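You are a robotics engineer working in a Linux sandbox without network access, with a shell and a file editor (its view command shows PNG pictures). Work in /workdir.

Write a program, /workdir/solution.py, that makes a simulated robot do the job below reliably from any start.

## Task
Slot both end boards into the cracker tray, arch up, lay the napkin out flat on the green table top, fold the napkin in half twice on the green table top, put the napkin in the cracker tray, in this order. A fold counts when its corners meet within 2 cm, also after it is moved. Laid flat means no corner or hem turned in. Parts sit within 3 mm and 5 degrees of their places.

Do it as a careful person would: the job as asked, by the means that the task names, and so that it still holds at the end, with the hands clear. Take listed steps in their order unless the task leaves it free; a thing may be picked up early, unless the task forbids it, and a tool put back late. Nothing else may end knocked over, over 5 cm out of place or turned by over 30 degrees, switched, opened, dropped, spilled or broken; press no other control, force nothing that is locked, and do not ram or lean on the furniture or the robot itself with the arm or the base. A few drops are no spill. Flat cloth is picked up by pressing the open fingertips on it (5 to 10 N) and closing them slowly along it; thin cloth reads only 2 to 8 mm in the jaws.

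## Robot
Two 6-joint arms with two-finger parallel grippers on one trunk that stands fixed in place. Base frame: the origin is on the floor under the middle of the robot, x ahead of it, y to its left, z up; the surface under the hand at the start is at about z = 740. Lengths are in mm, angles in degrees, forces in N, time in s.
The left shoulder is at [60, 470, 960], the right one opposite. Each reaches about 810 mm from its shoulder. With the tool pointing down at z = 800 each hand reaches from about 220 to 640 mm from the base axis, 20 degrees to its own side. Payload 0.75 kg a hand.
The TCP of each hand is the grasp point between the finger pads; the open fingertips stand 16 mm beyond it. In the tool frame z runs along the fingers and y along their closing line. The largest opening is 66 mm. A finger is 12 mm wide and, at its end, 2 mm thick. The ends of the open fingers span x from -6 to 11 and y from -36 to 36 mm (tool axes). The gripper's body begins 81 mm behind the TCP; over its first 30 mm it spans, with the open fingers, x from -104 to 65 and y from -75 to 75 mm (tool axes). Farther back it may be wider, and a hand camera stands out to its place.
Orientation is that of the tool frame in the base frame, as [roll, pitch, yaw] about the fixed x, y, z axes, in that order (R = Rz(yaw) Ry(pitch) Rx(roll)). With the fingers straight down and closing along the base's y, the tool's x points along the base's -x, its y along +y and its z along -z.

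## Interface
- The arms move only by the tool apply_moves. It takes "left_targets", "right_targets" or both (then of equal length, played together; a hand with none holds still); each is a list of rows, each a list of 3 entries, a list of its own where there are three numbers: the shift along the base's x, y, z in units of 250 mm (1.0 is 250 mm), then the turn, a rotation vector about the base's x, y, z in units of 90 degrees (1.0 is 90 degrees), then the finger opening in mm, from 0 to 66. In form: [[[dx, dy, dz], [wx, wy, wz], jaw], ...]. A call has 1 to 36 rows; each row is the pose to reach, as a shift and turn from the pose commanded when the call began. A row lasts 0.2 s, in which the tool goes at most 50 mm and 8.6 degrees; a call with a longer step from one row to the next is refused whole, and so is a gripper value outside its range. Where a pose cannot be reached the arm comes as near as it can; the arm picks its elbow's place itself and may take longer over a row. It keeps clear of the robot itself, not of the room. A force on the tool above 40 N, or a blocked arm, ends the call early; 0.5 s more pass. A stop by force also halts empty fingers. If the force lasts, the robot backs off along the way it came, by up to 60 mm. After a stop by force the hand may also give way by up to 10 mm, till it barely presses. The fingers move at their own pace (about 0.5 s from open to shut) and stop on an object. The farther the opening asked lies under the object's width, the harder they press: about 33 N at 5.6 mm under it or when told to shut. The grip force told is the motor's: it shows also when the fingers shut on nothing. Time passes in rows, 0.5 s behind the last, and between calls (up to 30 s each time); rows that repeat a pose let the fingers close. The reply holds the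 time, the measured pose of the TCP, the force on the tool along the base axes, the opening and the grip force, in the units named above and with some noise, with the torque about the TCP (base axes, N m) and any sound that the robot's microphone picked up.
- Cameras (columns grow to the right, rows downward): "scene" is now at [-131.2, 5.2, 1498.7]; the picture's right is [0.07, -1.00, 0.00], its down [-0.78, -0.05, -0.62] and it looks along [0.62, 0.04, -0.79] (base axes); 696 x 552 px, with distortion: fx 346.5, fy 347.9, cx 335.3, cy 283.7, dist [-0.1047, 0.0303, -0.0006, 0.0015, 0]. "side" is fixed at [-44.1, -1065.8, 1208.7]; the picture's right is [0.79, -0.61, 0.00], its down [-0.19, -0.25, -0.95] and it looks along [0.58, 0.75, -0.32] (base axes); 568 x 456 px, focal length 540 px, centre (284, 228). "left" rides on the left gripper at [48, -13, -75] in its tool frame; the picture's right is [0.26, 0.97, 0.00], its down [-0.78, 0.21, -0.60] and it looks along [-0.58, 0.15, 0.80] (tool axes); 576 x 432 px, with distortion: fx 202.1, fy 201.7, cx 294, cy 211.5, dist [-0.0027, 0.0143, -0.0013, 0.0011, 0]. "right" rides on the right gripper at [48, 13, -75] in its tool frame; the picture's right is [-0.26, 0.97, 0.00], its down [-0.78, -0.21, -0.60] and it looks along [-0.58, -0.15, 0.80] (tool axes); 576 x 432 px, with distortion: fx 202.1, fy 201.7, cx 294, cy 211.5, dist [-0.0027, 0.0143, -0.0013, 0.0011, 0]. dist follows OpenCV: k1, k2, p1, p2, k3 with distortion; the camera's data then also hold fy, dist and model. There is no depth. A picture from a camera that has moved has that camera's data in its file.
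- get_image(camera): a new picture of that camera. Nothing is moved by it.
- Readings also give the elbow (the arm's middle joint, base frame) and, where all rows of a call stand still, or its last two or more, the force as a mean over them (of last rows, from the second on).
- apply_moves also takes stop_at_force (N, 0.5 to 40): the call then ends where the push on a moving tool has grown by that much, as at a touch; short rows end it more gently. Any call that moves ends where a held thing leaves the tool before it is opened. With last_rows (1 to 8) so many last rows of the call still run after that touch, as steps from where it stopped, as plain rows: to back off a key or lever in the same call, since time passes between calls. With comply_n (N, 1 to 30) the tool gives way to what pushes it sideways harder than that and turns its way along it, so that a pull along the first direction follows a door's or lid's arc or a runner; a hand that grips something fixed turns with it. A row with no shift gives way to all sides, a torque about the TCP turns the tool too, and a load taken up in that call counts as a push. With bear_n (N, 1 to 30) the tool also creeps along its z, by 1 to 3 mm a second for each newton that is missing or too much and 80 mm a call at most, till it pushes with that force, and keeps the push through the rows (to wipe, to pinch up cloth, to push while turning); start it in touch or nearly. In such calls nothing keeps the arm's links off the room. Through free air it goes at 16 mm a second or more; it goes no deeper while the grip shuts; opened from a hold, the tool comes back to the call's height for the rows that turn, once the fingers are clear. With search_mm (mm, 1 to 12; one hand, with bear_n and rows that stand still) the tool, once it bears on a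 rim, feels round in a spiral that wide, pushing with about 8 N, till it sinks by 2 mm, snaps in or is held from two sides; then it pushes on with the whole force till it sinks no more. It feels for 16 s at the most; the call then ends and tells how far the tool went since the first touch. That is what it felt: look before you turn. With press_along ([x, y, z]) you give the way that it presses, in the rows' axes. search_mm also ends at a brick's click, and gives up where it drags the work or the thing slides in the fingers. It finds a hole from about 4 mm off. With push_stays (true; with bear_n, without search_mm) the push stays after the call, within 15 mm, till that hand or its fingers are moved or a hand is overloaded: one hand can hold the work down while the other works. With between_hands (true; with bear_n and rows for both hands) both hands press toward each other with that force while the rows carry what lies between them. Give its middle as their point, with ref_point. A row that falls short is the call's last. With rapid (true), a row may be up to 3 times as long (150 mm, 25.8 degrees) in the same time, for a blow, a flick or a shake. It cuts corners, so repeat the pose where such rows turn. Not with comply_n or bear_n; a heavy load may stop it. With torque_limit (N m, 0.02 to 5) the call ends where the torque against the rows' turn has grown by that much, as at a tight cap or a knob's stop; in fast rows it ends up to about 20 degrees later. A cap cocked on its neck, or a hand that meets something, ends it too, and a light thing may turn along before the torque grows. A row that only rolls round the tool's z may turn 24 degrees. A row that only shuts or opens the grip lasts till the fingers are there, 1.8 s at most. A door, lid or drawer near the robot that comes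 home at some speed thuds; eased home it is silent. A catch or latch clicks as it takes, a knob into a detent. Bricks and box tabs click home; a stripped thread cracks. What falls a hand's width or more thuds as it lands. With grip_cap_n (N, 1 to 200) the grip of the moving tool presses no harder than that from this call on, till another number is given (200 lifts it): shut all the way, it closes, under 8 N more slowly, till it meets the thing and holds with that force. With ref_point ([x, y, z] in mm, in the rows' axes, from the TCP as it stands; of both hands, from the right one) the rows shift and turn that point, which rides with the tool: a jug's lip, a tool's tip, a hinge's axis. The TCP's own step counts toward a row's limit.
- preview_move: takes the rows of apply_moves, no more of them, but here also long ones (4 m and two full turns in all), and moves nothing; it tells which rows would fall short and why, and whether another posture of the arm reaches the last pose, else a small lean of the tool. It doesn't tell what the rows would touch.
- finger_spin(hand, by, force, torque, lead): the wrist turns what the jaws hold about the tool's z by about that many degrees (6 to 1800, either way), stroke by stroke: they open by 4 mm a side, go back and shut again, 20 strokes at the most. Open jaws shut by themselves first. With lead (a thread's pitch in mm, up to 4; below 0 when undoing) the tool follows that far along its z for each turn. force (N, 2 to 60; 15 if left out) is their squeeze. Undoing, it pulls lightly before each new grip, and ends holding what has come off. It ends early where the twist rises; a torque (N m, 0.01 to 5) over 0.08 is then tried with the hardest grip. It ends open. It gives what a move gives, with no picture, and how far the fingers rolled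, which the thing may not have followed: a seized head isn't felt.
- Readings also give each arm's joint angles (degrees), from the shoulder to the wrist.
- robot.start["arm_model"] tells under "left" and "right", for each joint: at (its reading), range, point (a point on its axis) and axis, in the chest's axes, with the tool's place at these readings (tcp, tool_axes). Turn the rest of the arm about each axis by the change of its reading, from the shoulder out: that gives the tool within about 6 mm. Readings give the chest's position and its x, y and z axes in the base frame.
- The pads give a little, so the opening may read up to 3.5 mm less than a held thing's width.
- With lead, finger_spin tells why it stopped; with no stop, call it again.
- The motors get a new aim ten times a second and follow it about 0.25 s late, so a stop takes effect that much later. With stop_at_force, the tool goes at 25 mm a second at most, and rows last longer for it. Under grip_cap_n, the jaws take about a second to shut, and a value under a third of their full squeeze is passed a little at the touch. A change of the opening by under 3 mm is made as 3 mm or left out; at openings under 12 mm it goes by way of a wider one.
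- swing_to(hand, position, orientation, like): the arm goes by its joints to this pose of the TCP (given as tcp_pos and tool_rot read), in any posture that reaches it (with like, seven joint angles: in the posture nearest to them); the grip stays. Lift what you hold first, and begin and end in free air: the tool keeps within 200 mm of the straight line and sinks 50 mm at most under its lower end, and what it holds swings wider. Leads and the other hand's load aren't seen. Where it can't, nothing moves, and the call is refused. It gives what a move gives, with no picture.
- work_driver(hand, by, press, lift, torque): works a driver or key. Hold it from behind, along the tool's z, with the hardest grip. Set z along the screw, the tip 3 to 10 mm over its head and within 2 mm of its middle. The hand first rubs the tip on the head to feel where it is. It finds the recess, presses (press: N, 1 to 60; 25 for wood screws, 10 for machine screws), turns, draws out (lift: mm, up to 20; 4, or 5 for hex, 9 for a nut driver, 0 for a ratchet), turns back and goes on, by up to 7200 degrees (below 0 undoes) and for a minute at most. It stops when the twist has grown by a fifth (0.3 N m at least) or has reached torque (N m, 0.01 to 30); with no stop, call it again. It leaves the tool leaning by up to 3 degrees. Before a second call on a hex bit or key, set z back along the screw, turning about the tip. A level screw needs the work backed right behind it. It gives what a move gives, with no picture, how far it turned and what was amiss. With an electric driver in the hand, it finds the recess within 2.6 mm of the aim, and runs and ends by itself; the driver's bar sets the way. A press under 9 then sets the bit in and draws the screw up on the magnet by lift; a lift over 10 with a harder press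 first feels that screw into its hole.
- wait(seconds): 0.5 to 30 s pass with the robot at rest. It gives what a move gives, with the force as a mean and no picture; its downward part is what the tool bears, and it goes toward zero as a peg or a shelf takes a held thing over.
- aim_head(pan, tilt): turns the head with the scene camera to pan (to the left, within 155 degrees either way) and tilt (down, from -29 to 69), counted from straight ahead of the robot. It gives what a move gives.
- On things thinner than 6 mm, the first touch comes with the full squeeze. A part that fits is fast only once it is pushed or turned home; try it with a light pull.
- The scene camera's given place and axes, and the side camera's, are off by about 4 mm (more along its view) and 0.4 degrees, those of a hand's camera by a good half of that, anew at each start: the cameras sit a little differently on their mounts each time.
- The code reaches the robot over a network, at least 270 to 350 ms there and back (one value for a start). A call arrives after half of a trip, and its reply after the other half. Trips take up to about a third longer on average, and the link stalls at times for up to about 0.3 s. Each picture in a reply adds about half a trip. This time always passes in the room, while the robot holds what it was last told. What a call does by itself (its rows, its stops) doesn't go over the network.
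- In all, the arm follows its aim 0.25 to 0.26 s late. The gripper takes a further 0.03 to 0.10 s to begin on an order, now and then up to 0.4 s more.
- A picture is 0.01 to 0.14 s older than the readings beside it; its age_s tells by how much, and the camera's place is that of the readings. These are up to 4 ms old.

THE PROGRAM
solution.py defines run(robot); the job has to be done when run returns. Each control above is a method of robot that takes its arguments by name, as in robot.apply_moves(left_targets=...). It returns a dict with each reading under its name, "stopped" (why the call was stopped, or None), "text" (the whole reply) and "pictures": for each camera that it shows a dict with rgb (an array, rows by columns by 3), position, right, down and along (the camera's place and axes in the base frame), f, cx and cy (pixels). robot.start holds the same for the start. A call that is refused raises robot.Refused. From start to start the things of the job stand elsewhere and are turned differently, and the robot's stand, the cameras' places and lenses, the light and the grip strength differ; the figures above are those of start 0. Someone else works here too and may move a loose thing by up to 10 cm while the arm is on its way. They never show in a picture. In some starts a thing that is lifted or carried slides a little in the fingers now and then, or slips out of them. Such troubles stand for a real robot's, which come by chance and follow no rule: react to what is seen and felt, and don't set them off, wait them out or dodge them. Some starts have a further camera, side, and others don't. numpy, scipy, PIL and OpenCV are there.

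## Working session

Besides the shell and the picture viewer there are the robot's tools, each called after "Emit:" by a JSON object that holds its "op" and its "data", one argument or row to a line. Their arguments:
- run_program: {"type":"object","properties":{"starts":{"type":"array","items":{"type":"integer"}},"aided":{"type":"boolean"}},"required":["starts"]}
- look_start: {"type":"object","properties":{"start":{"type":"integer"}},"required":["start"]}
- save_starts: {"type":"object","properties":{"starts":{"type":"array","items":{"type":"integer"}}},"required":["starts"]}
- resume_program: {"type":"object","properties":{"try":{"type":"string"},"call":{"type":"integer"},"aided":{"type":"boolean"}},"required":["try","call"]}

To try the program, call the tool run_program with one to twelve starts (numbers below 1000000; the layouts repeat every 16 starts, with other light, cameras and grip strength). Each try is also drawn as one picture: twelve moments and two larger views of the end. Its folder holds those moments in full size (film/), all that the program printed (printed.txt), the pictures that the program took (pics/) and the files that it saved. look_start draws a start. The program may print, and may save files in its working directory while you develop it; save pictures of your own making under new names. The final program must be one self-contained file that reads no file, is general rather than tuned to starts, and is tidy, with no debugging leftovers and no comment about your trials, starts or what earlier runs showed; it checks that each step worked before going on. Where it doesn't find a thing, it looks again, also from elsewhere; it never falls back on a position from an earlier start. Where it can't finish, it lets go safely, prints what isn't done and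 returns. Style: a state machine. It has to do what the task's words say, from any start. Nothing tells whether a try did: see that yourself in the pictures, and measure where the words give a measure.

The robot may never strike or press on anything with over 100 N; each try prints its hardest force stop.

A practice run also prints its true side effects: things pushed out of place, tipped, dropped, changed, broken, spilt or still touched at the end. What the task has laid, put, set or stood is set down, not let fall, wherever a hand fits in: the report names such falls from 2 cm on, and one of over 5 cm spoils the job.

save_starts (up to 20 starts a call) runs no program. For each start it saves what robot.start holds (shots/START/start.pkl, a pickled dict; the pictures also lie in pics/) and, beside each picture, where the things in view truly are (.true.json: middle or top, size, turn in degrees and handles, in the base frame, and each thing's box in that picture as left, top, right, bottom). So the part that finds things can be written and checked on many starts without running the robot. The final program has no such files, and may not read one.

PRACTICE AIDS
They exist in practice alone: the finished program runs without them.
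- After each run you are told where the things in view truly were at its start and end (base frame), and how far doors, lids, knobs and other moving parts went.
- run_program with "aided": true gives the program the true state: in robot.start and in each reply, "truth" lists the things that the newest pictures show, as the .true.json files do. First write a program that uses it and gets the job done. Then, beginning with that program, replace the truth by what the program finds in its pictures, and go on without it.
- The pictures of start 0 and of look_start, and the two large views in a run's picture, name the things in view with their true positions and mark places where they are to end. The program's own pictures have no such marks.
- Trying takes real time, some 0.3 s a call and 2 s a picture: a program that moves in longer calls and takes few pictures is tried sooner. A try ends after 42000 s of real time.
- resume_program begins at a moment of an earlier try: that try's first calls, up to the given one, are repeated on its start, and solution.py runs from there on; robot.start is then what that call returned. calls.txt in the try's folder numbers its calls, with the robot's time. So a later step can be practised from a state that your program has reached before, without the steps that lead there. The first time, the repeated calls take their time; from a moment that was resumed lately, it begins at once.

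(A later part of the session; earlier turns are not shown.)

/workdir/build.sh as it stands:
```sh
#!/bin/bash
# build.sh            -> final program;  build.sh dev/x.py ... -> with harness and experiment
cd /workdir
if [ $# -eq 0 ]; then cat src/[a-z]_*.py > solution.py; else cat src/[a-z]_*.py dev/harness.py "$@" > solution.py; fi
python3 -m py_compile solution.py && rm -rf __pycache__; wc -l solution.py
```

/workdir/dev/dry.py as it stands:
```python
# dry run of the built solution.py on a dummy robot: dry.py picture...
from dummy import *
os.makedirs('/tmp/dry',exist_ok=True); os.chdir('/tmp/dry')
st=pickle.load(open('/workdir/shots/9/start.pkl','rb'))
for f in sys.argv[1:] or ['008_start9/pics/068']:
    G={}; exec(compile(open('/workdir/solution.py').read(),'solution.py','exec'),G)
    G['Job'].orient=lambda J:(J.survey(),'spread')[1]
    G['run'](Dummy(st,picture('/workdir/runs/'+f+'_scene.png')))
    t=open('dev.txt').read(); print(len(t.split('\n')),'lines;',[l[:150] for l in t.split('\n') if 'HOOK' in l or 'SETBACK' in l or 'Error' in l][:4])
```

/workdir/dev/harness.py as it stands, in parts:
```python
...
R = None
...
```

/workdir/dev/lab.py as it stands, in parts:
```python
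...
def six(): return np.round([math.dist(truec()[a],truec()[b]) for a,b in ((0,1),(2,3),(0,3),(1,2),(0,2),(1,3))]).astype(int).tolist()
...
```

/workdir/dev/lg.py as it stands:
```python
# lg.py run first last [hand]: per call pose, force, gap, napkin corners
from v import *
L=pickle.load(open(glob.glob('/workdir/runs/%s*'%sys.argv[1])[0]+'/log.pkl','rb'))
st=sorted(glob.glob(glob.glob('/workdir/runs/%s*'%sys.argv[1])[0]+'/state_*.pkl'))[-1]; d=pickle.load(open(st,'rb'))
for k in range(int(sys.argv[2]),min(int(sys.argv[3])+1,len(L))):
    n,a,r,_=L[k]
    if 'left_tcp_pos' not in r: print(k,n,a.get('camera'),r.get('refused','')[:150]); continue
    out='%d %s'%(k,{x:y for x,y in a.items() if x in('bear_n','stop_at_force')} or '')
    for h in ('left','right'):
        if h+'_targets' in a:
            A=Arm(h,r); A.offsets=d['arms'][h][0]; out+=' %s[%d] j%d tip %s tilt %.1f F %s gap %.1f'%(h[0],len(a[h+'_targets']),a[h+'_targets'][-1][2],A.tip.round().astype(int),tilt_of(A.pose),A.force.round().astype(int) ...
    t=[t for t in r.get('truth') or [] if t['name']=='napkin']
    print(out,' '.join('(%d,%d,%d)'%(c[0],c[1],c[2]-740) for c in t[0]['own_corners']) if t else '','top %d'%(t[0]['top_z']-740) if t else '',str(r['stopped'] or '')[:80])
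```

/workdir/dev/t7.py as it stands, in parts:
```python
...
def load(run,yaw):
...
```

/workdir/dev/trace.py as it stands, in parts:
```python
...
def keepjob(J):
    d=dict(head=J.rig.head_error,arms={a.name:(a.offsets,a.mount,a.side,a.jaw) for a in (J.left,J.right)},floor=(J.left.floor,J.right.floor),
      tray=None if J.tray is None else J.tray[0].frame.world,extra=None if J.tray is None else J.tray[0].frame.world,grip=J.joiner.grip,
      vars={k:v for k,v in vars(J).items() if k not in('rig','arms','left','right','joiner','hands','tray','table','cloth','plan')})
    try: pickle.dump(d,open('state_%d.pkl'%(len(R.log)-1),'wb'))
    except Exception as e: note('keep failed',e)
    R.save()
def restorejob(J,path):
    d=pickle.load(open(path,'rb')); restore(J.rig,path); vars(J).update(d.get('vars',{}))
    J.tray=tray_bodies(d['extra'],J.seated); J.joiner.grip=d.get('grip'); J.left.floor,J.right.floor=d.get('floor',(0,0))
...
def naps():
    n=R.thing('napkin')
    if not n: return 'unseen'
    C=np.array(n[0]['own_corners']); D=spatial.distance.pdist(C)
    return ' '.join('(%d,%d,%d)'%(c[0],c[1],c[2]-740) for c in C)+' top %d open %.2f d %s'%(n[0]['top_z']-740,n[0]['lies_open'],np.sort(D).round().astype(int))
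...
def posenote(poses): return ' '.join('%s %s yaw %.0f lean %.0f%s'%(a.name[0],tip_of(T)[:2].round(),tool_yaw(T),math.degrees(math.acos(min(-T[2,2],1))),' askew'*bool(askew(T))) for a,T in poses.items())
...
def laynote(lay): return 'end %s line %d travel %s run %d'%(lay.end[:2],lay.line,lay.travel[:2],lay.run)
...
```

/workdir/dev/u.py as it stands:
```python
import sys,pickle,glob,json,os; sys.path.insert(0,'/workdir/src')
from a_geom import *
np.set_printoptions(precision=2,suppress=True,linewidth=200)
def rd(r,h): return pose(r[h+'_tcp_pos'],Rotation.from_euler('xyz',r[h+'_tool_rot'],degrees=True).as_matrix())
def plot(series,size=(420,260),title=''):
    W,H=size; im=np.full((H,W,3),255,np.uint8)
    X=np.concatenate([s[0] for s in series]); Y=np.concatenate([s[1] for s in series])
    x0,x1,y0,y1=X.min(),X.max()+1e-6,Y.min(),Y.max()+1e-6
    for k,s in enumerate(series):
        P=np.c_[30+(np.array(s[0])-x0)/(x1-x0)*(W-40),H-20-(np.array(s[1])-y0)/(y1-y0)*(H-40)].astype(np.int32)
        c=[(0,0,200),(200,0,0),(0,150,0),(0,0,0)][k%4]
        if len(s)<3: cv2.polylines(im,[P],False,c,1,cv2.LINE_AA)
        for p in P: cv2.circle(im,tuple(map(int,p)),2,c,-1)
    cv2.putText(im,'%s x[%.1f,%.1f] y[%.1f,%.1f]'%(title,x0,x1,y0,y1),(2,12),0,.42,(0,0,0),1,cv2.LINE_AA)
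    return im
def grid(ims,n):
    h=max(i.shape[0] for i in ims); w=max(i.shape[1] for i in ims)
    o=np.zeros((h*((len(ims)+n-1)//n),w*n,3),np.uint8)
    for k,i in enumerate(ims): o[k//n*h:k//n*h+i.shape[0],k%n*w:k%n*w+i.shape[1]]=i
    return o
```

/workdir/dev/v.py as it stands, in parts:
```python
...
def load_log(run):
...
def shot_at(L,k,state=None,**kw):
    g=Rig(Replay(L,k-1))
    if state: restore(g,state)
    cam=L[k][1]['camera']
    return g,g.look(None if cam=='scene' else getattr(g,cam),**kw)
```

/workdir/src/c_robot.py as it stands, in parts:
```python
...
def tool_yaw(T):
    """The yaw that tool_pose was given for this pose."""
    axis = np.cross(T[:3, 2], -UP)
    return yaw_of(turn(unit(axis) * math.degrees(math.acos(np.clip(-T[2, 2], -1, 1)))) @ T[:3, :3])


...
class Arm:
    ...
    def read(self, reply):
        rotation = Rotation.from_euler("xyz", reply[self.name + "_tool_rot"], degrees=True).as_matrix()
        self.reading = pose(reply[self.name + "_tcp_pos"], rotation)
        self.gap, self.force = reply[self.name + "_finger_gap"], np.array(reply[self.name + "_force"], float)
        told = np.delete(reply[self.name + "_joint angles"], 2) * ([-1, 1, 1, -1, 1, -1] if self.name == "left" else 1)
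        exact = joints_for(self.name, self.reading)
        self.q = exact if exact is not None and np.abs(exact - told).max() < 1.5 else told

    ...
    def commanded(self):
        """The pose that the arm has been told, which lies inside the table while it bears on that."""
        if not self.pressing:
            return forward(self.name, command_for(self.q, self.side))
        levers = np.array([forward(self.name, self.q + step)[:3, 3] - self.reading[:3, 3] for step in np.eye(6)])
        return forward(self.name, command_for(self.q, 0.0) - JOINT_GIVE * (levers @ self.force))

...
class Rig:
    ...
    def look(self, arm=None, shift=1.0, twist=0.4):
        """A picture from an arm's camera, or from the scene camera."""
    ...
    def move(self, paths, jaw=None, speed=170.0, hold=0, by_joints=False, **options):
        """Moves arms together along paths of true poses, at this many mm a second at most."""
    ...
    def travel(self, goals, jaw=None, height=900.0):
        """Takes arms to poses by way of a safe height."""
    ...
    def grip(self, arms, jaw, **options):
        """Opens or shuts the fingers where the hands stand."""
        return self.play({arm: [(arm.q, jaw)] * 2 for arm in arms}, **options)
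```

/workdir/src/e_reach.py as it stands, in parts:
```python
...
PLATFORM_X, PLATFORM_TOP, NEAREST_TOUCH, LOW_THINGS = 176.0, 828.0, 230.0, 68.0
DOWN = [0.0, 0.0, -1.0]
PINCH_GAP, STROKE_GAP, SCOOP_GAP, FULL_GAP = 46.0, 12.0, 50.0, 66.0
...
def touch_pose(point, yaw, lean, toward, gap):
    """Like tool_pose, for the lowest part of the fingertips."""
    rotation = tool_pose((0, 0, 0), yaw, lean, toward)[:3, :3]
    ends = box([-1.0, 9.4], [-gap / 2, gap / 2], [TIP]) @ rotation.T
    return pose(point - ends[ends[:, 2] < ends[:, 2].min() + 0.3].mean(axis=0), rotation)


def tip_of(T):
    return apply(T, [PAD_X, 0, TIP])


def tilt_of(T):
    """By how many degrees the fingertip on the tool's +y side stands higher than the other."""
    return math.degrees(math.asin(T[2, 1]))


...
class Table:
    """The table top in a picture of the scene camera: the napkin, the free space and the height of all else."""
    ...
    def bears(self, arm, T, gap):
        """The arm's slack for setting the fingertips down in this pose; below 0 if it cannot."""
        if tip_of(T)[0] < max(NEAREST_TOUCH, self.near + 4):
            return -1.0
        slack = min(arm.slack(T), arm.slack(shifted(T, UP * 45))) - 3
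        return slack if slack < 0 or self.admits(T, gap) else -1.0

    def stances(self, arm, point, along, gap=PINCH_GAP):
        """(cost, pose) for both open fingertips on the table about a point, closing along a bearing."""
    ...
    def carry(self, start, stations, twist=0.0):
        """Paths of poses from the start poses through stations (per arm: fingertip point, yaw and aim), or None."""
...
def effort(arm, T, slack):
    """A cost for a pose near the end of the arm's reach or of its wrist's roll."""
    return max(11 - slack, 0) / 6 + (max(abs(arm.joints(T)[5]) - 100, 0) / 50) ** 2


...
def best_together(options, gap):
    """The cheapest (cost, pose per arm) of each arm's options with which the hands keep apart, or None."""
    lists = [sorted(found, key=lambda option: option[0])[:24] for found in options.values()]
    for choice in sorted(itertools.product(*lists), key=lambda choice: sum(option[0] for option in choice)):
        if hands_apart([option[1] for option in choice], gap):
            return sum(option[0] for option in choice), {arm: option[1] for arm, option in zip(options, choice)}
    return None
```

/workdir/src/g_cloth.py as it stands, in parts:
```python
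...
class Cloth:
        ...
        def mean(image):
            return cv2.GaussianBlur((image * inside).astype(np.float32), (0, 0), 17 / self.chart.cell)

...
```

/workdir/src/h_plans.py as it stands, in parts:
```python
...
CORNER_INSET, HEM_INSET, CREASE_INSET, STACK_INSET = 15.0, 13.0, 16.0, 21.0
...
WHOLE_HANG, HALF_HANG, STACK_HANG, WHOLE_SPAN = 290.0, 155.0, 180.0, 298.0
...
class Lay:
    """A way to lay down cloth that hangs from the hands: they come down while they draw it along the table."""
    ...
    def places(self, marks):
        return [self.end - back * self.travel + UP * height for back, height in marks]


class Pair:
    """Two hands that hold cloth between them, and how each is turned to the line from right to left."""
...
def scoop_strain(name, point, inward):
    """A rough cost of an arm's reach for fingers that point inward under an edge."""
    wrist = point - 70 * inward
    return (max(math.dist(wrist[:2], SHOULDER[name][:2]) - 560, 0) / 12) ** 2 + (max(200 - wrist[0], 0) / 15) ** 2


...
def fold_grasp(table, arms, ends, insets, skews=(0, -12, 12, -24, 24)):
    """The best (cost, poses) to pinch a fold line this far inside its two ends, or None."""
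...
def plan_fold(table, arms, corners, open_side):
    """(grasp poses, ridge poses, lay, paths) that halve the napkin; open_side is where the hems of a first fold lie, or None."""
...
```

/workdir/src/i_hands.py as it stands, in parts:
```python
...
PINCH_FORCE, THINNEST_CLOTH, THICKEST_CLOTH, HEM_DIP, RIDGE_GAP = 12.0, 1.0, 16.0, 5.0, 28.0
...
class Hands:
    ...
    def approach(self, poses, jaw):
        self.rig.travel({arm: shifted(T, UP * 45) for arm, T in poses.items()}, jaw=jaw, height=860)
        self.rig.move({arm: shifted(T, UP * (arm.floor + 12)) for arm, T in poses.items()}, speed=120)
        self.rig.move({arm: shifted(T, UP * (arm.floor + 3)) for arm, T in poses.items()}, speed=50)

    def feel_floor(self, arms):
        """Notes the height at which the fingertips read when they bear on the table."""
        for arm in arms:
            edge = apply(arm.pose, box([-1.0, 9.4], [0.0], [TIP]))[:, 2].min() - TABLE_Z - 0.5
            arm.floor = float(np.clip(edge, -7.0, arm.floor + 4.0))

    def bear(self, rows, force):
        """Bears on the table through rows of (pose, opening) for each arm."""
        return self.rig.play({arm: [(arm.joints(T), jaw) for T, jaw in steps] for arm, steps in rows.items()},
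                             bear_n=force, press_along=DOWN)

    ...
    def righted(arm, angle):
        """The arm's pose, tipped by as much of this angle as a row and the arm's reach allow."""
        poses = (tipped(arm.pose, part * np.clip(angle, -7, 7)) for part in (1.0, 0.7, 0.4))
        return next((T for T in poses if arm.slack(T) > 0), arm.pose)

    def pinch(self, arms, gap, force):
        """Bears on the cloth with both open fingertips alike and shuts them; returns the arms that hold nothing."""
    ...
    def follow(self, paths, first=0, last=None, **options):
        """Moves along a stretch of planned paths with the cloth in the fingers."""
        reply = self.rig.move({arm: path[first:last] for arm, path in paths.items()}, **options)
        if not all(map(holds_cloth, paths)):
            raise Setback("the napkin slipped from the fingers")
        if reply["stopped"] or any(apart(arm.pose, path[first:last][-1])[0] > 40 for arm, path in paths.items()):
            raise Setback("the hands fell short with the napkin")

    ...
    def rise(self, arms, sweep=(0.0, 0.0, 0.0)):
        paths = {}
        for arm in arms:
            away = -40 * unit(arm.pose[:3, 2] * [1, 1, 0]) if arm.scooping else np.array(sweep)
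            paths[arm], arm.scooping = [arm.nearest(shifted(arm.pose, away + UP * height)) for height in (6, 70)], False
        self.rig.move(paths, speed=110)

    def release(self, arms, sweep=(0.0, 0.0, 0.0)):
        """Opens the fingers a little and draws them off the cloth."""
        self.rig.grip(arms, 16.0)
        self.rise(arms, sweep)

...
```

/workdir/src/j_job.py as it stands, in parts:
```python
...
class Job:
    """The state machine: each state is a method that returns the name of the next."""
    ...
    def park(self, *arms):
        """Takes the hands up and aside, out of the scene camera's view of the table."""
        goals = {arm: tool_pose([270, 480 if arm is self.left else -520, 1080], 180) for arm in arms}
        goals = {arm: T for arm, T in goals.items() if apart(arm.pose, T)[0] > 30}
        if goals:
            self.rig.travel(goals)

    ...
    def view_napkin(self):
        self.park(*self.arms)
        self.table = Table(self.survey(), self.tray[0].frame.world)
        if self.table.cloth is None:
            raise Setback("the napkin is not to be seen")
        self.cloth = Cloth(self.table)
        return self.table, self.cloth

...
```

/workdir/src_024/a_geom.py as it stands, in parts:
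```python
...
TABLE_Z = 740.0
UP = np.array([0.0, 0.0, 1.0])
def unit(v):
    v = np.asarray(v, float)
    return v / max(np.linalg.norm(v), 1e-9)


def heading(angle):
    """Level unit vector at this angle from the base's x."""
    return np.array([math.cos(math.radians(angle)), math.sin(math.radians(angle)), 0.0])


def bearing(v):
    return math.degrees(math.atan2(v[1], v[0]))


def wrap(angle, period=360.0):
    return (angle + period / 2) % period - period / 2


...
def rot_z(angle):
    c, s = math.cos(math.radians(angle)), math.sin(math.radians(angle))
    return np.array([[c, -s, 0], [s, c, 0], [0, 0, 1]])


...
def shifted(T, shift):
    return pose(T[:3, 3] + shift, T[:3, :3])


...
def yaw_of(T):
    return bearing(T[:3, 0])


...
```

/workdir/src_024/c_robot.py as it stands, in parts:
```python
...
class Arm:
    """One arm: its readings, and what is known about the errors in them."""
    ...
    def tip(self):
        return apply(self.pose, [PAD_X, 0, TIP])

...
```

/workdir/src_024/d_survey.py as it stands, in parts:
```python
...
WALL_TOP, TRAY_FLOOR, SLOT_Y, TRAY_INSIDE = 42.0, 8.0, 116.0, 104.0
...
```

```bash
cd /workdir; cat > dev/e27.py <<'E'
def doubled_grasp(table, arms, hems, crease):
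    found, inward = [], unit(crease - hems)
    along = bearing(inward) + 90
    for at_hems, at_crease in (arms, arms[::-1]):
        if inward[1] * (1 if at_hems.name == "left" else -1) > 0.35:
            continue
        options = {at_hems: [(cost, shifted(T,inward*ZIP[0])) for cost, T in table.stances(at_hems, hems + inward * HEM_INSET, along)
                             if table.bears(at_hems, shifted(T, inward * ZIP[0]), PINCH_GAP) > 0],
                   at_crease: table.stances(at_crease, crease - inward * CREASE_INSET, along)}
        grasp = best_together({arm: options[arm] for arm in arms}, PINCH_GAP)
        if grasp:
            grasp[1][at_hems]=shifted(grasp[1][at_hems],-inward*ZIP[0])
            found.append((grasp[0], grasp[1], {at_hems: inward}))
    return min(found, key=lambda grasp: grasp[0], default=None)
ZIP=(80,40,0)
def taut(paths,poses,extra=0):
    a,b=paths; grow=(math.dist(a.tip[:2],b.tip[:2])-math.dist(tip_of(poses[a])[:2],tip_of(poses[b])[:2])+extra)/2
    u=[unit((tip_of(A)-tip_of(B))*[1,1,0])*grow for A,B in zip(paths[a],paths[b])]
    return {a:[shifted(T,d) for T,d in zip(paths[a],u)],b:[shifted(T,-d) for T,d in zip(paths[b],u)]}
def zipfold(J,force=8,lift=30):
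    H=J.hands; poses,ridges,lay,paths=plan_fold(J.table,J.arms,J.cloth.corners,J.open_sides[0]); (m,inward),=ridges.items()
    c=[a for a in J.arms if a is not m][0]; print(posenote(poses))
    H.approach({c:poses[c]},PINCH_GAP); H.pinch([c],PINCH_GAP,PINCH_FORCE); print('C',six()[:4],c.gap); held=c.tip
    H.follow({c:[shifted(c.pose,UP*lift)]},speed=80,hold=1); print('up',six()[:4],(c.tip-held).round())
    for k,z in enumerate(ZIP):
        T=shifted(poses[m],inward*z)
        if k==0: H.approach({m:T},PINCH_GAP)
        else:
            J.rig.move({m:shifted(m.pose,UP*5)},jaw=PINCH_GAP,speed=50,hold=2); J.rig.move({m:shifted(T,UP*(m.floor+4))},speed=70)
        J.rig.look(m); before=six()[:4]; H.pinch([m],PINCH_GAP,force); print('zip',z,before,six()[:4],m.gap,m.tip.round())
    J.rig.look(m)
    a,b=paths; grow=math.dist(held[:2],m.tip[:2])-math.dist(tip_of(poses[a])[:2],tip_of(poses[b])[:2])
    paths=taut(paths,poses,grow-(math.dist(a.tip[:2],b.tip[:2])-math.dist(tip_of(poses[a])[:2],tip_of(poses[b])[:2])))
    print('span',round(math.dist(held[:2],m.tip[:2])))
    H.follow({m:[shifted(m.pose,UP*18)]},speed=80)
    H.follow(paths, 0, -4, speed=130, hold=3); print('air',naps()[:66],[a.gap for a in paths],round(math.dist(a.tip,b.tip))); J.rig.look(); J.rig.look(m)
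    H.follow(paths, -4, None, speed=110); print('laid',six(),round(math.dist(a.tip,b.tip))); J.rig.look(m); J.edge=[a.tip,b.tip]; H.release(paths,14*lay.travel)
    J.open_sides = [rot_z(lay.line - Pair(poses).line) @ side for side in J.open_sides] + [-lay.travel]
    J.view_napkin(); print('end',six(),naps()[:80]); keepjob(J)
def stow_plan(J,point,travel,hang=HALF_HANG):
    table,arm,tray=J.table,J.right,J.tray[0].frame.world; plans=[]; high=TABLE_Z+LOW_THINGS+hang+45
    for cost,T in sorted(table.stances(arm,point,bearing(travel)),key=lambda o:o[0])[:12:2]:
        start=tip_of(T)
        for way in yaw_of(tray)+np.array([0,90,180,270]):
            lay=Lay(tray[:3,3]+heading(way)*74,way-90,1,172)
            course=[p+UP*TRAY_FLOOR for p in lay.places([(172,hang+14),(150,hang-8),(80,hang/2+2),(12,17),(0,8)])]
            over=np.array([course[0][0],course[0][1],high]); top=np.array([start[0],start[1],high])-travel*60
            swing=wrap(way-bearing(travel))
            marks=[(start+UP*30,0),(top,0)]+[(top+p*(over-top),p) for p in (.33,.67,1)]+[(p,1) for p in course]
            paths=table.carry({arm:T},[{arm:(p+UP*arm.floor,tool_yaw(T)+s*swing,DOWN)} for p,s in marks],10)
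            if paths: plans.append((cost+abs(swing)/120+sum(4*(1+P[2,2]) for P in paths[arm]),T,lay,paths))
    return min(plans,key=lambda p:p[0])[1:]
def stow_edge(J,gap=32,z=8):
    H=J.hands; arm=J.right; travel=-J.open_sides[1]
    T,lay,paths=stow_plan(J,np.mean(J.edge,axis=0)+travel*4,travel); print(posenote({arm:T}),laynote(lay))
    J.rig.travel({arm:shifted(T,UP*50)},jaw=gap,height=860); J.rig.look(arm); J.rig.move({arm:shifted(T,UP*(arm.floor+z))},speed=60,hold=1); J.rig.look(arm)
    J.rig.grip([arm],0); print('grip',arm.gap,six())
    H.follow(paths,0,2,speed=110,hold=3); print('hang',six(),naps()[:66],arm.gap); J.rig.look(); J.rig.look(arm)
    H.follow(paths,2,-4,speed=120,hold=3); J.rig.look(); H.follow(paths,-4,None,speed=90); H.release(paths,10*lay.travel)
    J.park(*J.arms); J.rig.look(); print('tray',six(),naps()[:85])
def experiment(R):
    J=Job(R); restorejob(J,'/workdir/runs/040_start0/state_13.pkl'); J.view_napkin(); globals()['next_carry']=lambda *a:0
    zipfold(J)
    if max(six())<45 or not R.truth: stow_edge(J)
E
./build.sh dev/trace.py dev/lab.py dev/e27.py; cd dev; time python3 dry.py 040_start0/pics/097; tail -30 /tmp/dry/dev.txt | cut -c1-200; rm -rf /tmp/tick_*
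```

```text
2436 solution.py
ne 1741, in plan_fold
    raise Setback("there is no way to fold the napkin where it lies")
Setback: there is no way to fold the napkin where it lies

calls 2 sim 4 real 1
21 lines; ['[2 t4 r1] SETBACK in plan_fold there is no way to fold the napkin where it lies']
[2 t4 r1] VIEW unseen
[2 t4 r1]    cloth [[325, -135], [498, -129], [501, 205], [320, 214]] len [173. 334. 181. 350.] blunt [4. 1. 2. 9.] rag [1. 8. 4. 6.] area 0.51 skew -4 flaws 20.9
[2 t4 r1] SETBACK in plan_fold there is no way to fold the napkin where it lies
[2 t4 r1] Traceback (most recent call last):
  File "solution.py", line 2177, in run
    try: experiment(R)
         ~~~~~~~~~~^^^
  File "solution.py", line 2435, in experiment
    zipfold(J)
    ~~~~~~~^^^
  File "solution.py", line 2393, in zipfold
    H=J.hands; poses,ridges,lay,paths=plan_fold(J.table,J.arms,J.cloth.corners,J.open_sides[0]); (m,inward),=ridges.items()
                                      ~~~~~~~~~^^^^^^^^^^^^^^^^^^^^^^^^^^^^^^^^^^^^^^^^^^^^^^^^
  File "solution.py", line 2189, in g
    try: r=f(*a,**k)
           ~^^^^^^^^
  File "solution.py", line 1741, in plan_fold
    raise Setback("there is no way to fold the napkin where it lies")
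Setback: there is no way to fold the napkin where it lies

real	0m2.295s
user	0m2.044s
sys	0m0.176s
```

```bash
cd /workdir/dev; cat > t43.py <<'E'
from v import *
L=load_log('040_start0'); k=[i for i,e in enumerate(L) if e[0]=='get_image' and e[1]['camera']=='scene' and i<=13][-1]
g,sh=shot_at(L,k,'/workdir/runs/040_start0/state_13.pkl'); d=pickle.load(open('/workdir/runs/040_start0/state_13.pkl','rb'))
table=Table(sh,d['tray']); arms=g.left,g.right
hems,crease=np.array([322,39,740.]),np.array([499,38,740.]); inward=unit(crease-hems)
lean=lambda T:round(math.degrees(math.asin(T[:3,2]@inward)))
print('C',sorted({lean(T) for c,T in table.stances(g.left,crease-inward*16,90)}))
for z in (0,20,40,50,60,70,80):
    o={g.left:table.stances(g.left,crease-inward*16,90),g.right:table.stances(g.right,hems+inward*(13+z),90)}
    b=best_together(o,46); print(z,sorted({lean(T) for c,T in o[g.right]}),b and (round(b[0],1),[lean(T) for T in b[1].values()]))
E
python3 t43.py
```

```text
C [10, 15, 20, 25, 30, 35, 40]
0 [-5, 0, 5, 10, 15, 20, 25, 30, 35, 40] (np.float64(2.6), [15, 30])
20 [0, 5, 10, 15, 20, 25, 30, 35, 40] (np.float64(3.1), [10, 30])
40 [5, 10, 15, 20, 25, 30, 35, 40] (np.float64(4.0), [15, 40])
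50 [10, 15, 20, 25, 30, 35, 40] None
60 [10, 15, 20, 25, 30, 35, 40] None
70 [15, 20, 25, 30, 35, 40] None
80 [20, 25, 30, 35, 40] None
```

```bash
cd /workdir; python3 - <<'E'
s=open('dev/e27.py').read()
i=s.index('def doubled_grasp'); j=s.index('def taut')
s=s[:i]+'''def doubled_grasp(table, arms, hems, crease):
    g=fold_grasp(table,arms,np.array([hems,crease]),(HEM_INSET,CREASE_INSET),(0,))
    return g and (g[0],g[1],{min(arms,key=lambda a:math.dist(tip_of(g[1][a]),hems)):unit(crease-hems)})
ZIP=(0,38,76,112)
'''+s[j:]
i=s.index("    H.approach({c:poses[c]}"); j=s.index("    H.follow(paths, 0, -4, speed=130, hold=3); print('air'")
s=s[:i]+'''    for k,z in enumerate(ZIP):
        T=shifted(poses[c],-inward*z)
        if k==0: H.approach({c:T},PINCH_GAP)
        else:
            J.rig.move({c:shifted(c.pose,UP*7)},jaw=PINCH_GAP,speed=50,hold=2); J.rig.move({c:shifted(T,UP*(c.floor+5))},speed=70)
        before=six()[:4]; H.pinch([c],PINCH_GAP,force); print('zip',z,before,six()[:4],c.gap,c.tip.round())
    J.rig.move({c:shifted(c.pose,UP*7)},jaw=24,speed=50,hold=2); H.rise([c]); print('free',six()[:4],naps()[:66])
    H.approach(poses,PINCH_GAP); J.rig.look(m); J.rig.look(c); H.pinch(poses,PINCH_GAP,force); print('took',six()[:4],[a.gap for a in poses]); J.rig.look(m)
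    a,b=paths; paths=taut(paths,poses); print('span',round(math.dist(a.tip[:2],b.tip[:2])))
    H.follow({a:[shifted(a.pose,UP*18)] for a in poses},speed=80); print('up',[a.tip.round() for a in poses])
'''+s[j:]
open('dev/e27.py','w').write(s)
E
./build.sh dev/trace.py dev/lab.py dev/e27.py; cd dev; time python3 dry.py 040_start0/pics/097; tail -12 /tmp/dry/dev.txt | cut -c1-200; rm -rf /tmp/tick_*
```

```text
2422 solution.py
l [488.  38.] yaw 179 lean 15 r [340.  39.] yaw 179 lean 30
zip 0 [348, 347, 6, 6] [348, 347, 6, 6] 2 [488.  38. 746.]
                       ~~~~~^~~~~~~~~~~~~~~~~~~~~~~~~~~~~~~~~~~~~~~~~~~~~~~~~~~~~~~~~~~
TypeError: can't multiply sequence by non-int of type 'float'

calls 7 sim 15 real 2
29 lines; ["TypeError: can't multiply sequence by non-int of type 'float'"]
           ~~~~~~~~~^^^^^^^^^^^^^^^^^^^^^^^^^^^^^^^^^^^^^^^^^^^^^^^^^^^^^^^^^^^^^^^^^^^^^^^^^^^
  File "solution.py", line 594, in play
    commands[arm], arm.pressing = [(arm.commanded(), arm.jaw)], pressing
                                    ~~~~~~~~~~~~~^^
  File "solution.py", line 504, in commanded
    return forward(self.name, command_for(self.q, 0.0) - JOINT_GIVE * (levers @ self.force))
                              ~~~~~~~~~~~^^^^^^^^^^^^^
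  File "solution.py", line 436, in command_for
    return q - [0, shoulder, 0.68 * elbow, 0, 0, 0] + side * [0.25, 0.18 + 0.43 * abs(shoulder), 0.5, 0.15, 0.22, 0.2]
                                                      ~~~~~^~~~~~~~~~~~~~~~~~~~~~~~~~~~~~~~~~~~~~~~~~~~~~~~~~~~~~~~~~~
TypeError: can't multiply sequence by non-int of type 'float'

real	0m2.952s
user	0m3.196s
sys	0m0.169s
```

```bash
cd /workdir; sed -i 's/command_for(self.q, 0.0) - JOINT_GIVE/command_for(self.q, np.zeros(6)) - JOINT_GIVE/' src/c_robot.py; ./build.sh dev/trace.py dev/lab.py dev/e27.py; cd dev; time python3 dry.py 040_start0/pics/097 | cut -c1-150; tail -5 /tmp/dry/dev.txt | cut -c1-200; rm -rf /tmp/tick_*
```

```text
2422 solution.py
l [488.  38.] yaw 179 lean 15 r [340.  39.] yaw 179 lean 30
zip 0 [348, 347, 6, 6] [348, 347, 6, 6] 2 [488.  38. 746.]
zip 38 [348, 347, 6, 6] [348, 347, 6, 6] 2 [450.  39. 749.]
zip 76 [348, 347, 6, 6] [348, 347, 6, 6] 2 [412.  39. 754.]
zip 112 [348, 347, 6, 6] [348, 347, 6, 6] 2 [376.  39. 758.]
free [348, 347, 6, 6] unseen
took [348, 347, 6, 6] [2, 2]
span 148
up [array([489.,  42., 769.]), array([338.,  39., 759.])]
air unseen [2, 2] 146
laid [348, 347, 6, 6, 350, 344] 148
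end [348, 347, 6, 6, 350, 344] unseen
e 2410, in stow_plan
    return min(plans,key=lambda p:p[0])[1:]
           ~~~^^^^^^^^^^^^^^^^^^^^^^^^^
ValueError: min() iterable argument is empty

calls 39 sim 65 real 3
30 lines; ['ValueError: min() iterable argument is empty']
  File "solution.py", line 2410, in stow_plan
    return min(plans,key=lambda p:p[0])[1:]
           ~~~^^^^^^^^^^^^^^^^^^^^^^^^^
ValueError: min() iterable argument is empty

real	0m4.271s
user	0m4.734s
sys	0m0.150s
```

```bash
cd /workdir/dev; cat >> t43.py <<'E'
print('tray',d['tray'][:3,3],yaw_of(d['tray']))
arm=g.right; tray=d['tray']; travel=np.array([0,1.,0]); point=np.array([385,88,740.]); hang=155
S=sorted(table.stances(arm,point,90),key=lambda o:o[0]); print([(round(c,1),round(tool_yaw(T)),lean(T)) for c,T in S])
for cost,T in S[:4]:
    start=tip_of(T); high=TABLE_Z+LOW_THINGS+hang+45
    for way in yaw_of(tray)+np.array([0,90,180,270]):
        lay=Lay(tray[:3,3]+heading(way)*74,way-90,1,172)
        course=[p+UP*TRAY_FLOOR for p in lay.places([(172,hang+14),(150,hang-8),(80,hang/2+2),(12,17),(0,8)])]
        over=np.array([course[0][0],course[0][1],high]); top=np.array([start[0],start[1],high])-travel*60
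        swing=wrap(way-bearing(travel))
        marks=[(start+UP*30,0),(top,0)]+[(top+p*(over-top),p) for p in (.33,.67,1)]+[(p,1) for p in course]
        ok=[n for n in range(1,11) if table.carry({arm:T},[{arm:(p+UP*arm.floor,tool_yaw(T)+s*swing,DOWN)} for p,s in marks[:n]],10)]
        print(round(tool_yaw(T)),round(way),ok)
E
python3 t43.py | tail -19
```

```text
C [10, 15, 20, 25, 30, 35, 40]
0 [-5, 0, 5, 10, 15, 20, 25, 30, 35, 40] (np.float64(2.6), [15, 30])
20 [0, 5, 10, 15, 20, 25, 30, 35, 40] (np.float64(3.1), [10, 30])
40 [5, 10, 15, 20, 25, 30, 35, 40] (np.float64(4.0), [15, 40])
50 [10, 15, 20, 25, 30, 35, 40] None
60 [10, 15, 20, 25, 30, 35, 40] None
70 [15, 20, 25, 30, 35, 40] None
80 [20, 25, 30, 35, 40] None
tray [ 419.33 -349.42  740.  ] 171.84347213691692
[]
```

```bash
cd /workdir; python3 - <<'E'
s=open('dev/e27.py').read()
i=s.index('def stow_plan'); j=s.index("        start=tip_of(T)")
s=s[:i]+'''EDGE_GAP=36
def edge_stances(table,arm,point,inward,want=25):
    found=[]
    for lean,side in itertools.product(range(10,45,5),(90,-90)):
        T=touch_pose(np.array([point[0],point[1],TABLE_Z]),bearing(inward)+side,lean,bearing(inward),EDGE_GAP); slack=table.bears(arm,T,EDGE_GAP)
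        if slack>0: found.append((((lean-want)/15)**2+effort(arm,T,slack),T))
    return sorted(found,key=lambda o:o[0])
def next_carry(table,arm,lay,side,roughly):
    if roughly: return scoop_strain(arm.name,lay.end+20*lay.travel,-lay.travel)
    g=edge_stances(table,arm,lay.end+20*lay.travel,-lay.travel); return g[0][0] if g else np.inf
def stow_plan(J,point,travel,hang=HALF_HANG):
    table,arm,tray=J.table,J.right,J.tray[0].frame.world; plans=[]; high=TABLE_Z+LOW_THINGS+hang+45
    for cost,T in edge_stances(table,arm,point,-travel)[:3]:
'''+s[j:]
s=s.replace("np.mean(J.edge,axis=0)+travel*4","np.mean(J.edge,axis=0)+travel*20").replace("gap=32,z=8","gap=EDGE_GAP,z=2").replace("; globals()['next_carry']=lambda *a:0","")
open('dev/e27.py','w').write(s)
E
./build.sh dev/trace.py dev/lab.py dev/e27.py; cd dev; time python3 dry.py 040_start0/pics/097 | cut -c1-150; grep -E "\] lay " /tmp/dry/dev.txt;  tail -5 /tmp/dry/dev.txt | cut -c1-200; rm -rf /tmp/tick_*
```

```text
2432 solution.py
l [488.  38.] yaw 179 lean 15 r [340.  39.] yaw 179 lean 30
zip 0 [348, 347, 6, 6] [348, 347, 6, 6] 2 [488.  38. 746.]
zip 38 [348, 347, 6, 6] [348, 347, 6, 6] 2 [450.  39. 749.]
zip 76 [348, 347, 6, 6] [348, 347, 6, 6] 2 [412.  39. 754.]
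zip 112 [348, 347, 6, 6] [348, 347, 6, 6] 2 [376.  39. 758.]
free [348, 347, 6, 6] unseen
took [348, 347, 6, 6] [2, 2]
span 148
up [array([489.,  42., 769.]), array([338.,  39., 759.])]
air unseen [2, 2] 146
laid [348, 347, 6, 6, 350, 344] 148
end [348, 347, 6, 6, 350, 344] unseen
r [390. -38.] yaw 179 lean 25 askew end [ 408.8 -422.6] line 171 travel [-0.1 -1. ] run 172
grip 2 [348, 347, 6, 6, 350, 344]
hang [348, 347, 6, 6, 350, 344] unseen 2
tray [348, 347, 6, 6, 350, 344] unseen
calls 54 sim 93 real 6
19 lines; []
[2 t4 r2] lay end [390. -34.] line 0 travel [-0. -1.] run 250
[39 t65 r3]    cloth [[325, -135], [498, -129], [501, 205], [320, 214]] len [173. 334. 181. 350.] blunt [4. 1. 2. 9.] rag [1. 8. 4. 6.] area 0.51 skew -4 flaws 20.9
[45 t78 r6] follow r tip [ 390.   23. 1013.] F [0. 0. 0.] gap 2.0 fl 5.0 unseen
[48 t82 r6] follow r tip [ 434. -253.  922.] F [0. 0. 0.] gap 2.0 fl 5.0 unseen
[50 t87 r6] follow r tip [ 409. -423.  761.] F [0. 0. 0.] gap 2.0 fl 5.0 unseen
[52 t89 r6] released unseen
real	0m7.599s
user	0m8.021s
sys	0m0.184s
```

Emit:
{"op": "resume_program", "data": {
  "try": "040_start0",
  "call": 72,
  "aided": true
}}

```text
start 0: the program ran to its end; ended at 274 s after 29 calls; force stops 0; side effects: party napkin is still touched; picture: runs/042_start0/film.png
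truly, at the start (base frame, mm): cracker tray middle [418.0, -350.0, 761.0], turned -8.0 degrees; end board middle [612.0, -293.0, 775.0], turned -100.0 degrees; end board middle [655.0, -301.0, 775.0], turned -100.0 degrees; napkin middle [425.0, 376.0, 759.0], its own corners [[376.0, 390.0, 740.0], [350.0, 308.0, 741.0], [526.0, 376.0, 741.0], [437.0, 501.0, 741.0]], 28% lying open; green table top top [595.0, 40.0, 740.0], turned -90.0 degrees; cracker tray top [418.0, -350.0, 748.0], turned -8.0 degrees; pineapple pulp bundle middle [365.0, -740.0, 763.0], turned -90.0 degrees; small saucer middle [365.0, -740.0, 748.0], turned -90.0 degrees; juice glass middle [345.0, -855.0, 765.0], turned -90.0 degrees; wooden piston middle [400.0, -635.0, 763.0], turned -90.0 degrees; perforated sleeve middle [535.0, -665.0, 775.0], turned -90.0 degrees; juice pan middle [519.0, -815.0, 753.0], turned -90.0 degrees; press frame middle [472.0, -1040.0, 858.0], turned -90.0 degrees
truly, at the end (base frame, mm): cracker tray middle [418.0, -350.0, 761.0], turned -8.0 degrees; end board middle [612.0, -293.0, 775.0], turned -100.0 degrees; end board middle [655.0, -301.0, 775.0], turned -100.0 degrees; napkin middle [397.0, 25.0, 746.0], its own corners [[364.0, 175.0, 741.0], [293.0, -101.0, 743.0], [292.0, -105.0, 741.0], [374.0, 191.0, 741.0]], 41% lying open; green table top top [595.0, 40.0, 740.0], turned -90.0 degrees; cracker tray top [418.0, -350.0, 748.0], turned -8.0 degrees; leaflet middle [762.0, 117.0, 873.0], turned -90.0 degrees; board rack middle [634.0, -297.0, 749.0], turned -100.0 degrees
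l [488.  38.] yaw 179 lean 15 r [340.  39.] yaw 179 lean 30
zip 0 [348, 347, 3, 2] [340, 341, 1, 2] 8.0 [493.  33. 744.]
zip 38 [344, 345, 1, 2] [325, 327, 2, 2] 2.9 [458.  35. 744.]
zip 76 [329, 332, 4, 2] [293, 308, 15, 2] 2.7 [419.  34. 744.]
zip 112 [337, 345, 7, 2] [304, 326, 16, 6] 2.3 [380.  38. 744.]
free [321, 339, 13, 6] (348,190,2) (332,-131,3) (332,-137,1) (355,201,1) top 45 open 0.45
took [284, 308, 19, 5] [0.0, 2.5]
span 153
 "solution.py", line 1859, in follow
    raise Setback("the napkin slipped from the fingers")
<run_path>.Setback: the napkin slipped from the fingers

calls 29 sim 274 real 650
```

```bash
cd /workdir/dev; python3 lg.py 042 0 40 | cut -c1-250; ls ../runs/042_start0/pics | grep png; python3 - <<'E'
import cv2,numpy as np,glob
d='/workdir/runs/042_start0/'
fs=sorted(glob.glob(d+'pics/*_right.png'))[-2:]+sorted(glob.glob(d+'pics/*_left.png'))[-1:]
ims=[cv2.imread(f) for f in fs]; F=sorted(glob.glob(d+'film/*')); print(F[-6:])
cv2.imwrite('/workdir/v/a.png',np.hstack(ims))
E
```

```text
097_scene.png
098_scene.png
126_right.png
127_left.png
130_right.png
['/workdir/runs/042_start0/film/06_121s.png', '/workdir/runs/042_start0/film/07_150s.png', '/workdir/runs/042_start0/film/08_181s.png', '/workdir/runs/042_start0/film/09_202s.png', '/workdir/runs/042_start0/film/10_236s.png', '/workdir/runs/042_start0/film/11_274s.png']Traceback (most recent call last):
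  File "/workdir/dev/lg.py", line 4, in <module>
    st=sorted(glob.glob(glob.glob('/workdir/runs/%s*'%sys.argv[1])[0]+'/state_*.pkl'))[-1]; d=pickle.load(open(st,'rb'))
       ~~~~~~~~~~~~~~~~~~~~~~~~~~~~~~~~~~~~~~~~~~~~~~~~~~~~~~~~~~~~~~~~~~~~~~~~~~~~~~~^^^^
IndexError: list index out of range
```

View /workdir/v/a.png

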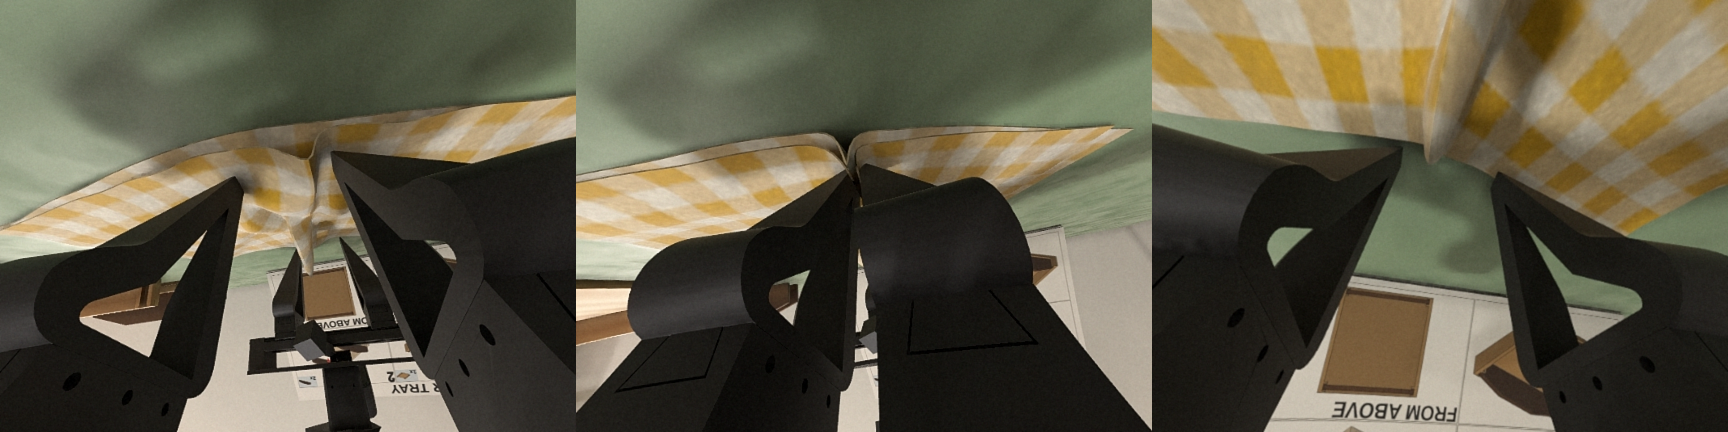

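```bash
cd /workdir
sed -i 's|st=sorted(glob.glob(glob.glob(./workdir/runs/%s\*.%sys.argv\[1\])\[0\]+./state_\*.pkl.))\[-1\]|st=(["/workdir/runs/040_start0/state_13.pkl"]+sorted(glob.glob(glob.glob("/workdir/runs/%s*"%sys.argv[1])[0]+"/state_*.pkl")))[-1]|' dev/lg.py; (cd dev; python3 lg.py 042 2 30 | cut -c1-200)
python3 - <<'E'
s=open('dev/e27.py').read()
i=s.index("    for k,z in enumerate(ZIP):"); j=s.index("    a,b=paths; paths=taut(paths,poses)")
s=s[:i]+'''    gaps={m:66,c:PINCH_GAP}
    H.approach(poses,gaps); H.bear({a:[(a.pose,gaps[a])]*3 for a in poses},10); print('down',six()[:4])
    H.bear({a:[(L,gaps[a])]*3+[(L,40 if a is m else 0)] for a in poses for L in [H.righted(a,-1.3*tilt_of(a.pose))]},10); print('half',six()[:4],[a.gap for a in poses]); J.rig.look(m)
    H.bear({m:[(m.pose,40)]*3+[(m.pose,0)]},4); H.feel_floor(poses); print('shut',six()[:4],[a.gap for a in poses]); J.rig.look(m)
'''+s[j:]
s=s.replace("print('up',[a.tip.round() for a in poses])","print('up',[a.tip.round() for a in poses],[a.gap for a in poses]); J.rig.look(m)")
open('dev/e28.py','w').write(s)
E
./build.sh dev/trace.py dev/lab.py dev/e28.py; cd dev; python3 dry.py 040_start0/pics/097 | cut -c1-150 | tail -9; rm -rf /tmp/tick_*
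```

```text
2  l[23] j46 tip [491  37 789] tilt -0.3 F [ 1 -1  2] gap 45.6 (326,212,2) (325,-136,2) (327,-137,1) (328,210,1) top 10 
3  l[2] j46 tip [488  39 754] tilt 0.1 F [ 1 -2  2] gap 45.6 (326,212,2) (325,-136,2) (327,-137,1) (328,210,1) top 10 
4  l[1] j46 tip [488  38 744] tilt -0.1 F [-1  2  1] gap 45.6 (326,212,2) (325,-136,2) (327,-137,1) (328,210,1) top 10 
5 {'bear_n': 8} l[3] j46 tip [490  37 744] tilt -0.3 F [-2  2  9] gap 45.8 (326,211,2) (325,-136,2) (327,-137,1) (328,210,1) top 11 
6 {'bear_n': 8} l[4] j0 tip [493  33 744] tilt -0.3 F [-2  3 10] gap 8.0 (349,206,1) (335,-134,2) (336,-135,1) (348,206,1) top 22 
7  l[3] j46 tip [492  30 752] tilt -0.9 F [ 4 -3 -2] gap 46.0 (345,208,1) (328,-136,2) (329,-137,1) (344,208,1) top 16 
8  l[4] j46 tip [454  40 748] tilt -0.0 F [ 6 -7 -4] gap 46.0 (345,208,1) (328,-136,2) (329,-137,1) (344,208,1) top 16 
9 {'bear_n': 8} l[3] j46 tip [454  39 747] tilt -0.4 F [ 0  0 -1] gap 46.0 (345,208,1) (328,-136,2) (329,-137,1) (344,208,1) top 16 
10 {'bear_n': 8} l[4] j0 tip [458  35 744] tilt -0.1 F [-3  4  9] gap 2.9 (358,194,2) (342,-131,2) (343,-132,1) (356,195,1) top 25 
11  l[3] j46 tip [456  34 749] tilt -0.3 F [ 1 -1 -4] gap 45.8 (358,195,2) (342,-132,2) (343,-133,1) (356,197,1) top 33 
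12  l[4] j46 tip [414  40 745] tilt -0.1 F [ 5 -8 -3] gap 45.8 (359,196,2) (342,-133,2) (343,-134,1) (356,198,1) top 34 
13 {'bear_n': 8} l[3] j46 tip [415  39 745] tilt -0.6 F [-1  2  1] gap 45.8 (359,196,2) (342,-133,2) (343,-134,1) (356,198,1) top 34 
14 {'bear_n': 8} l[4] j0 tip [419  34 744] tilt -0.2 F [-2  3  9] gap 2.7 (359,169,2) (343,-124,2) (344,-125,1) (355,183,1) top 47 
15  l[3] j46 tip [417  31 750] tilt -0.5 F [ 5 -6 -3] gap 46.0 (358,195,2) (345,-139,2) (346,-140,1) (359,205,1) top 29 
16  l[3] j46 tip [376  44 745] tilt 0.4 F [ 4 -6 -4] gap 46.0 (356,203,2) (322,-132,2) (323,-133,1) (356,210,1) top 34 
17 {'bear_n': 8} l[3] j46 tip [378  41 745] tilt -0.6 F [ 1 -2  1] gap 46.0 (356,203,2) (322,-132,1) (323,-133,1) (356,210,1) top 34 
18 {'bear_n': 8} l[4] j0 tip [380  38 744] tilt 0.5 F [ 0  1 10] gap 2.3 (348,178,2) (330,-125,3) (330,-131,1) (350,194,1) top 55 
19  l[3] j24 tip [380  36 752] tilt -0.1 F [ 0  0 -3] gap 24.1 (348,190,2) (332,-131,3) (332,-137,1) (355,201,1) top 45 
20  l[4] j24 tip [380  37 821] tilt -0.1 F [-1  0 -3] gap 24.1 (348,190,2) (332,-131,3) (332,-137,1) (355,201,1) top 45 
21  l[23] j46 tip [490  36 787] tilt 0.2 F [ 1 -1  3] gap 46.2 r[23] j46 tip [340  39 784] tilt 0.4 F [0 1 2] gap 46.0 (348,190,2) (332,-131,3) (332,-137,1) (355,201,1) top 45 
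22  l[2] j46 tip [487  39 755] tilt -0.2 F [ 0 -2  2] gap 46.2 r[2] j46 tip [341  40 757] tilt 0.2 F [-2 -7  2] gap 46.0 (348,190,2) (332,-131,3) (332,-137,1) (355,201,1) top 45 
23  l[1] j46 tip [489  39 746] tilt 0.1 F [-5  7  2] gap 46.2 r[1] j46 tip [339  39 747] tilt -0.1 F [1 0 3] gap 46.0 (348,190,2) (332,-131,3) (332,-137,1) (355,202,1) top 45 
24 get_image right 
25 get_image left 
26 {'bear_n': 8} l[3] j46 tip [492  37 744] tilt -0.3 F [-8  7  7] gap 46.4 r[3] j46 tip [340  39 746] tilt -0.3 F [-3 -7 10] gap 46.2 (349,190,2) (332,-131,3) (332,-137,1) (356,202,1) top 43 
27 {'bear_n': 8} l[4] j0 tip [494  36 744] tilt -0.3 F [-6  7 10] gap 0.0 r[4] j0 tip [341  47 747] tilt 2.1 F [-2 -6 11] gap 2.5 (366,174,1) (297,-102,2) (295,-107,1) (376,190,1) top 46 
28 get_image right 
29  l[2] j0 tip [492  38 755] tilt 0.2 F [ 1 -1 -3] gap 0.0 r[2] j0 tip [341  45 758] tilt 2.1 F [ 2  5 -4] gap 2.5 (364,175,1) (293,-101,3) (292,-105,1) (374,191,1) top 48 
2428 solution.py
air unseen [2, 2] 148
laid [348, 347, 6, 6, 350, 344] 148
end [348, 347, 6, 6, 350, 344] unseen
r [390. -38.] yaw 179 lean 25 askew end [ 408.8 -422.6] line 171 travel [-0.1 -1. ] run 172
grip 2 [348, 347, 6, 6, 350, 344]
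hang [348, 347, 6, 6, 350, 344] unseen 2
tray [348, 347, 6, 6, 350, 344] unseen
calls 36 sim 63 real 6
14 lines; []
```

Emit:
{"op": "resume_program", "data": {
  "try": "040_start0",
  "call": 72,
  "aided": true
}}

```text
start 0: the program ran to its end; ended at 253 s after 20 calls; force stops 0; side effects: none; picture: runs/043_start0/film.png
truly, at the start (base frame, mm): cracker tray middle [418.0, -350.0, 761.0], turned -8.0 degrees; end board middle [612.0, -293.0, 775.0], turned -100.0 degrees; end board middle [655.0, -301.0, 775.0], turned -100.0 degrees; napkin middle [425.0, 376.0, 759.0], its own corners [[376.0, 390.0, 740.0], [350.0, 308.0, 741.0], [526.0, 376.0, 741.0], [437.0, 501.0, 741.0]], 28% lying open; green table top top [595.0, 40.0, 740.0], turned -90.0 degrees; cracker tray top [418.0, -350.0, 748.0], turned -8.0 degrees; pineapple pulp bundle middle [365.0, -740.0, 763.0], turned -90.0 degrees; small saucer middle [365.0, -740.0, 748.0], turned -90.0 degrees; juice glass middle [345.0, -855.0, 765.0], turned -90.0 degrees; wooden piston middle [400.0, -635.0, 763.0], turned -90.0 degrees; perforated sleeve middle [535.0, -665.0, 775.0], turned -90.0 degrees; juice pan middle [519.0, -815.0, 753.0], turned -90.0 degrees; press frame middle [472.0, -1040.0, 858.0], turned -90.0 degrees
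truly, at the end (base frame, mm): cracker tray middle [418.0, -350.0, 761.0], turned -8.0 degrees; end board middle [612.0, -293.0, 775.0], turned -100.0 degrees; end board middle [655.0, -301.0, 775.0], turned -100.0 degrees; napkin middle [406.0, 42.0, 745.0], its own corners [[284.0, 97.0, 741.0], [316.0, 116.0, 741.0], [407.0, 101.0, 741.0], [421.0, 168.0, 741.0]], 33% lying open; green table top top [595.0, 40.0, 740.0], turned -90.0 degrees; cracker tray top [418.0, -350.0, 748.0], turned -8.0 degrees; wooden piston middle [400.0, -635.0, 763.0], turned -90.0 degrees; pineapple pulp bundle middle [365.0, -740.0, 763.0], turned -90.0 degrees; small saucer middle [365.0, -740.0, 748.0], turned -90.0 degrees; perforated sleeve middle [535.0, -665.0, 775.0], turned -90.0 degrees
l [488.  38.] yaw 179 lean 15 r [340.  39.] yaw 179 lean 30
down [344, 344, 3, 2]
half [318, 322, 2, 6] [2.1, 39.7]
shut [281, 304, 13, 16] [2.1, 2.3]
span 152
up [array([494.,  27., 764.]), array([342.,  44., 761.])] [2.1, 2.3]
air (293,205,30) (312,192,12) (423,133,1) (383,194,1) top 186 open 0.1 [2.1, 2.3] 145
laid [36, 70, 153, 91, 120, 117] 152
end [37, 68, 154, 92, 123, 117] (284,97,1) (316,116,1) (407,101,1) (421,168,1) top 27 open 0.33 d [ 37  68  92 1
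calls 20 sim 252 real 307
```

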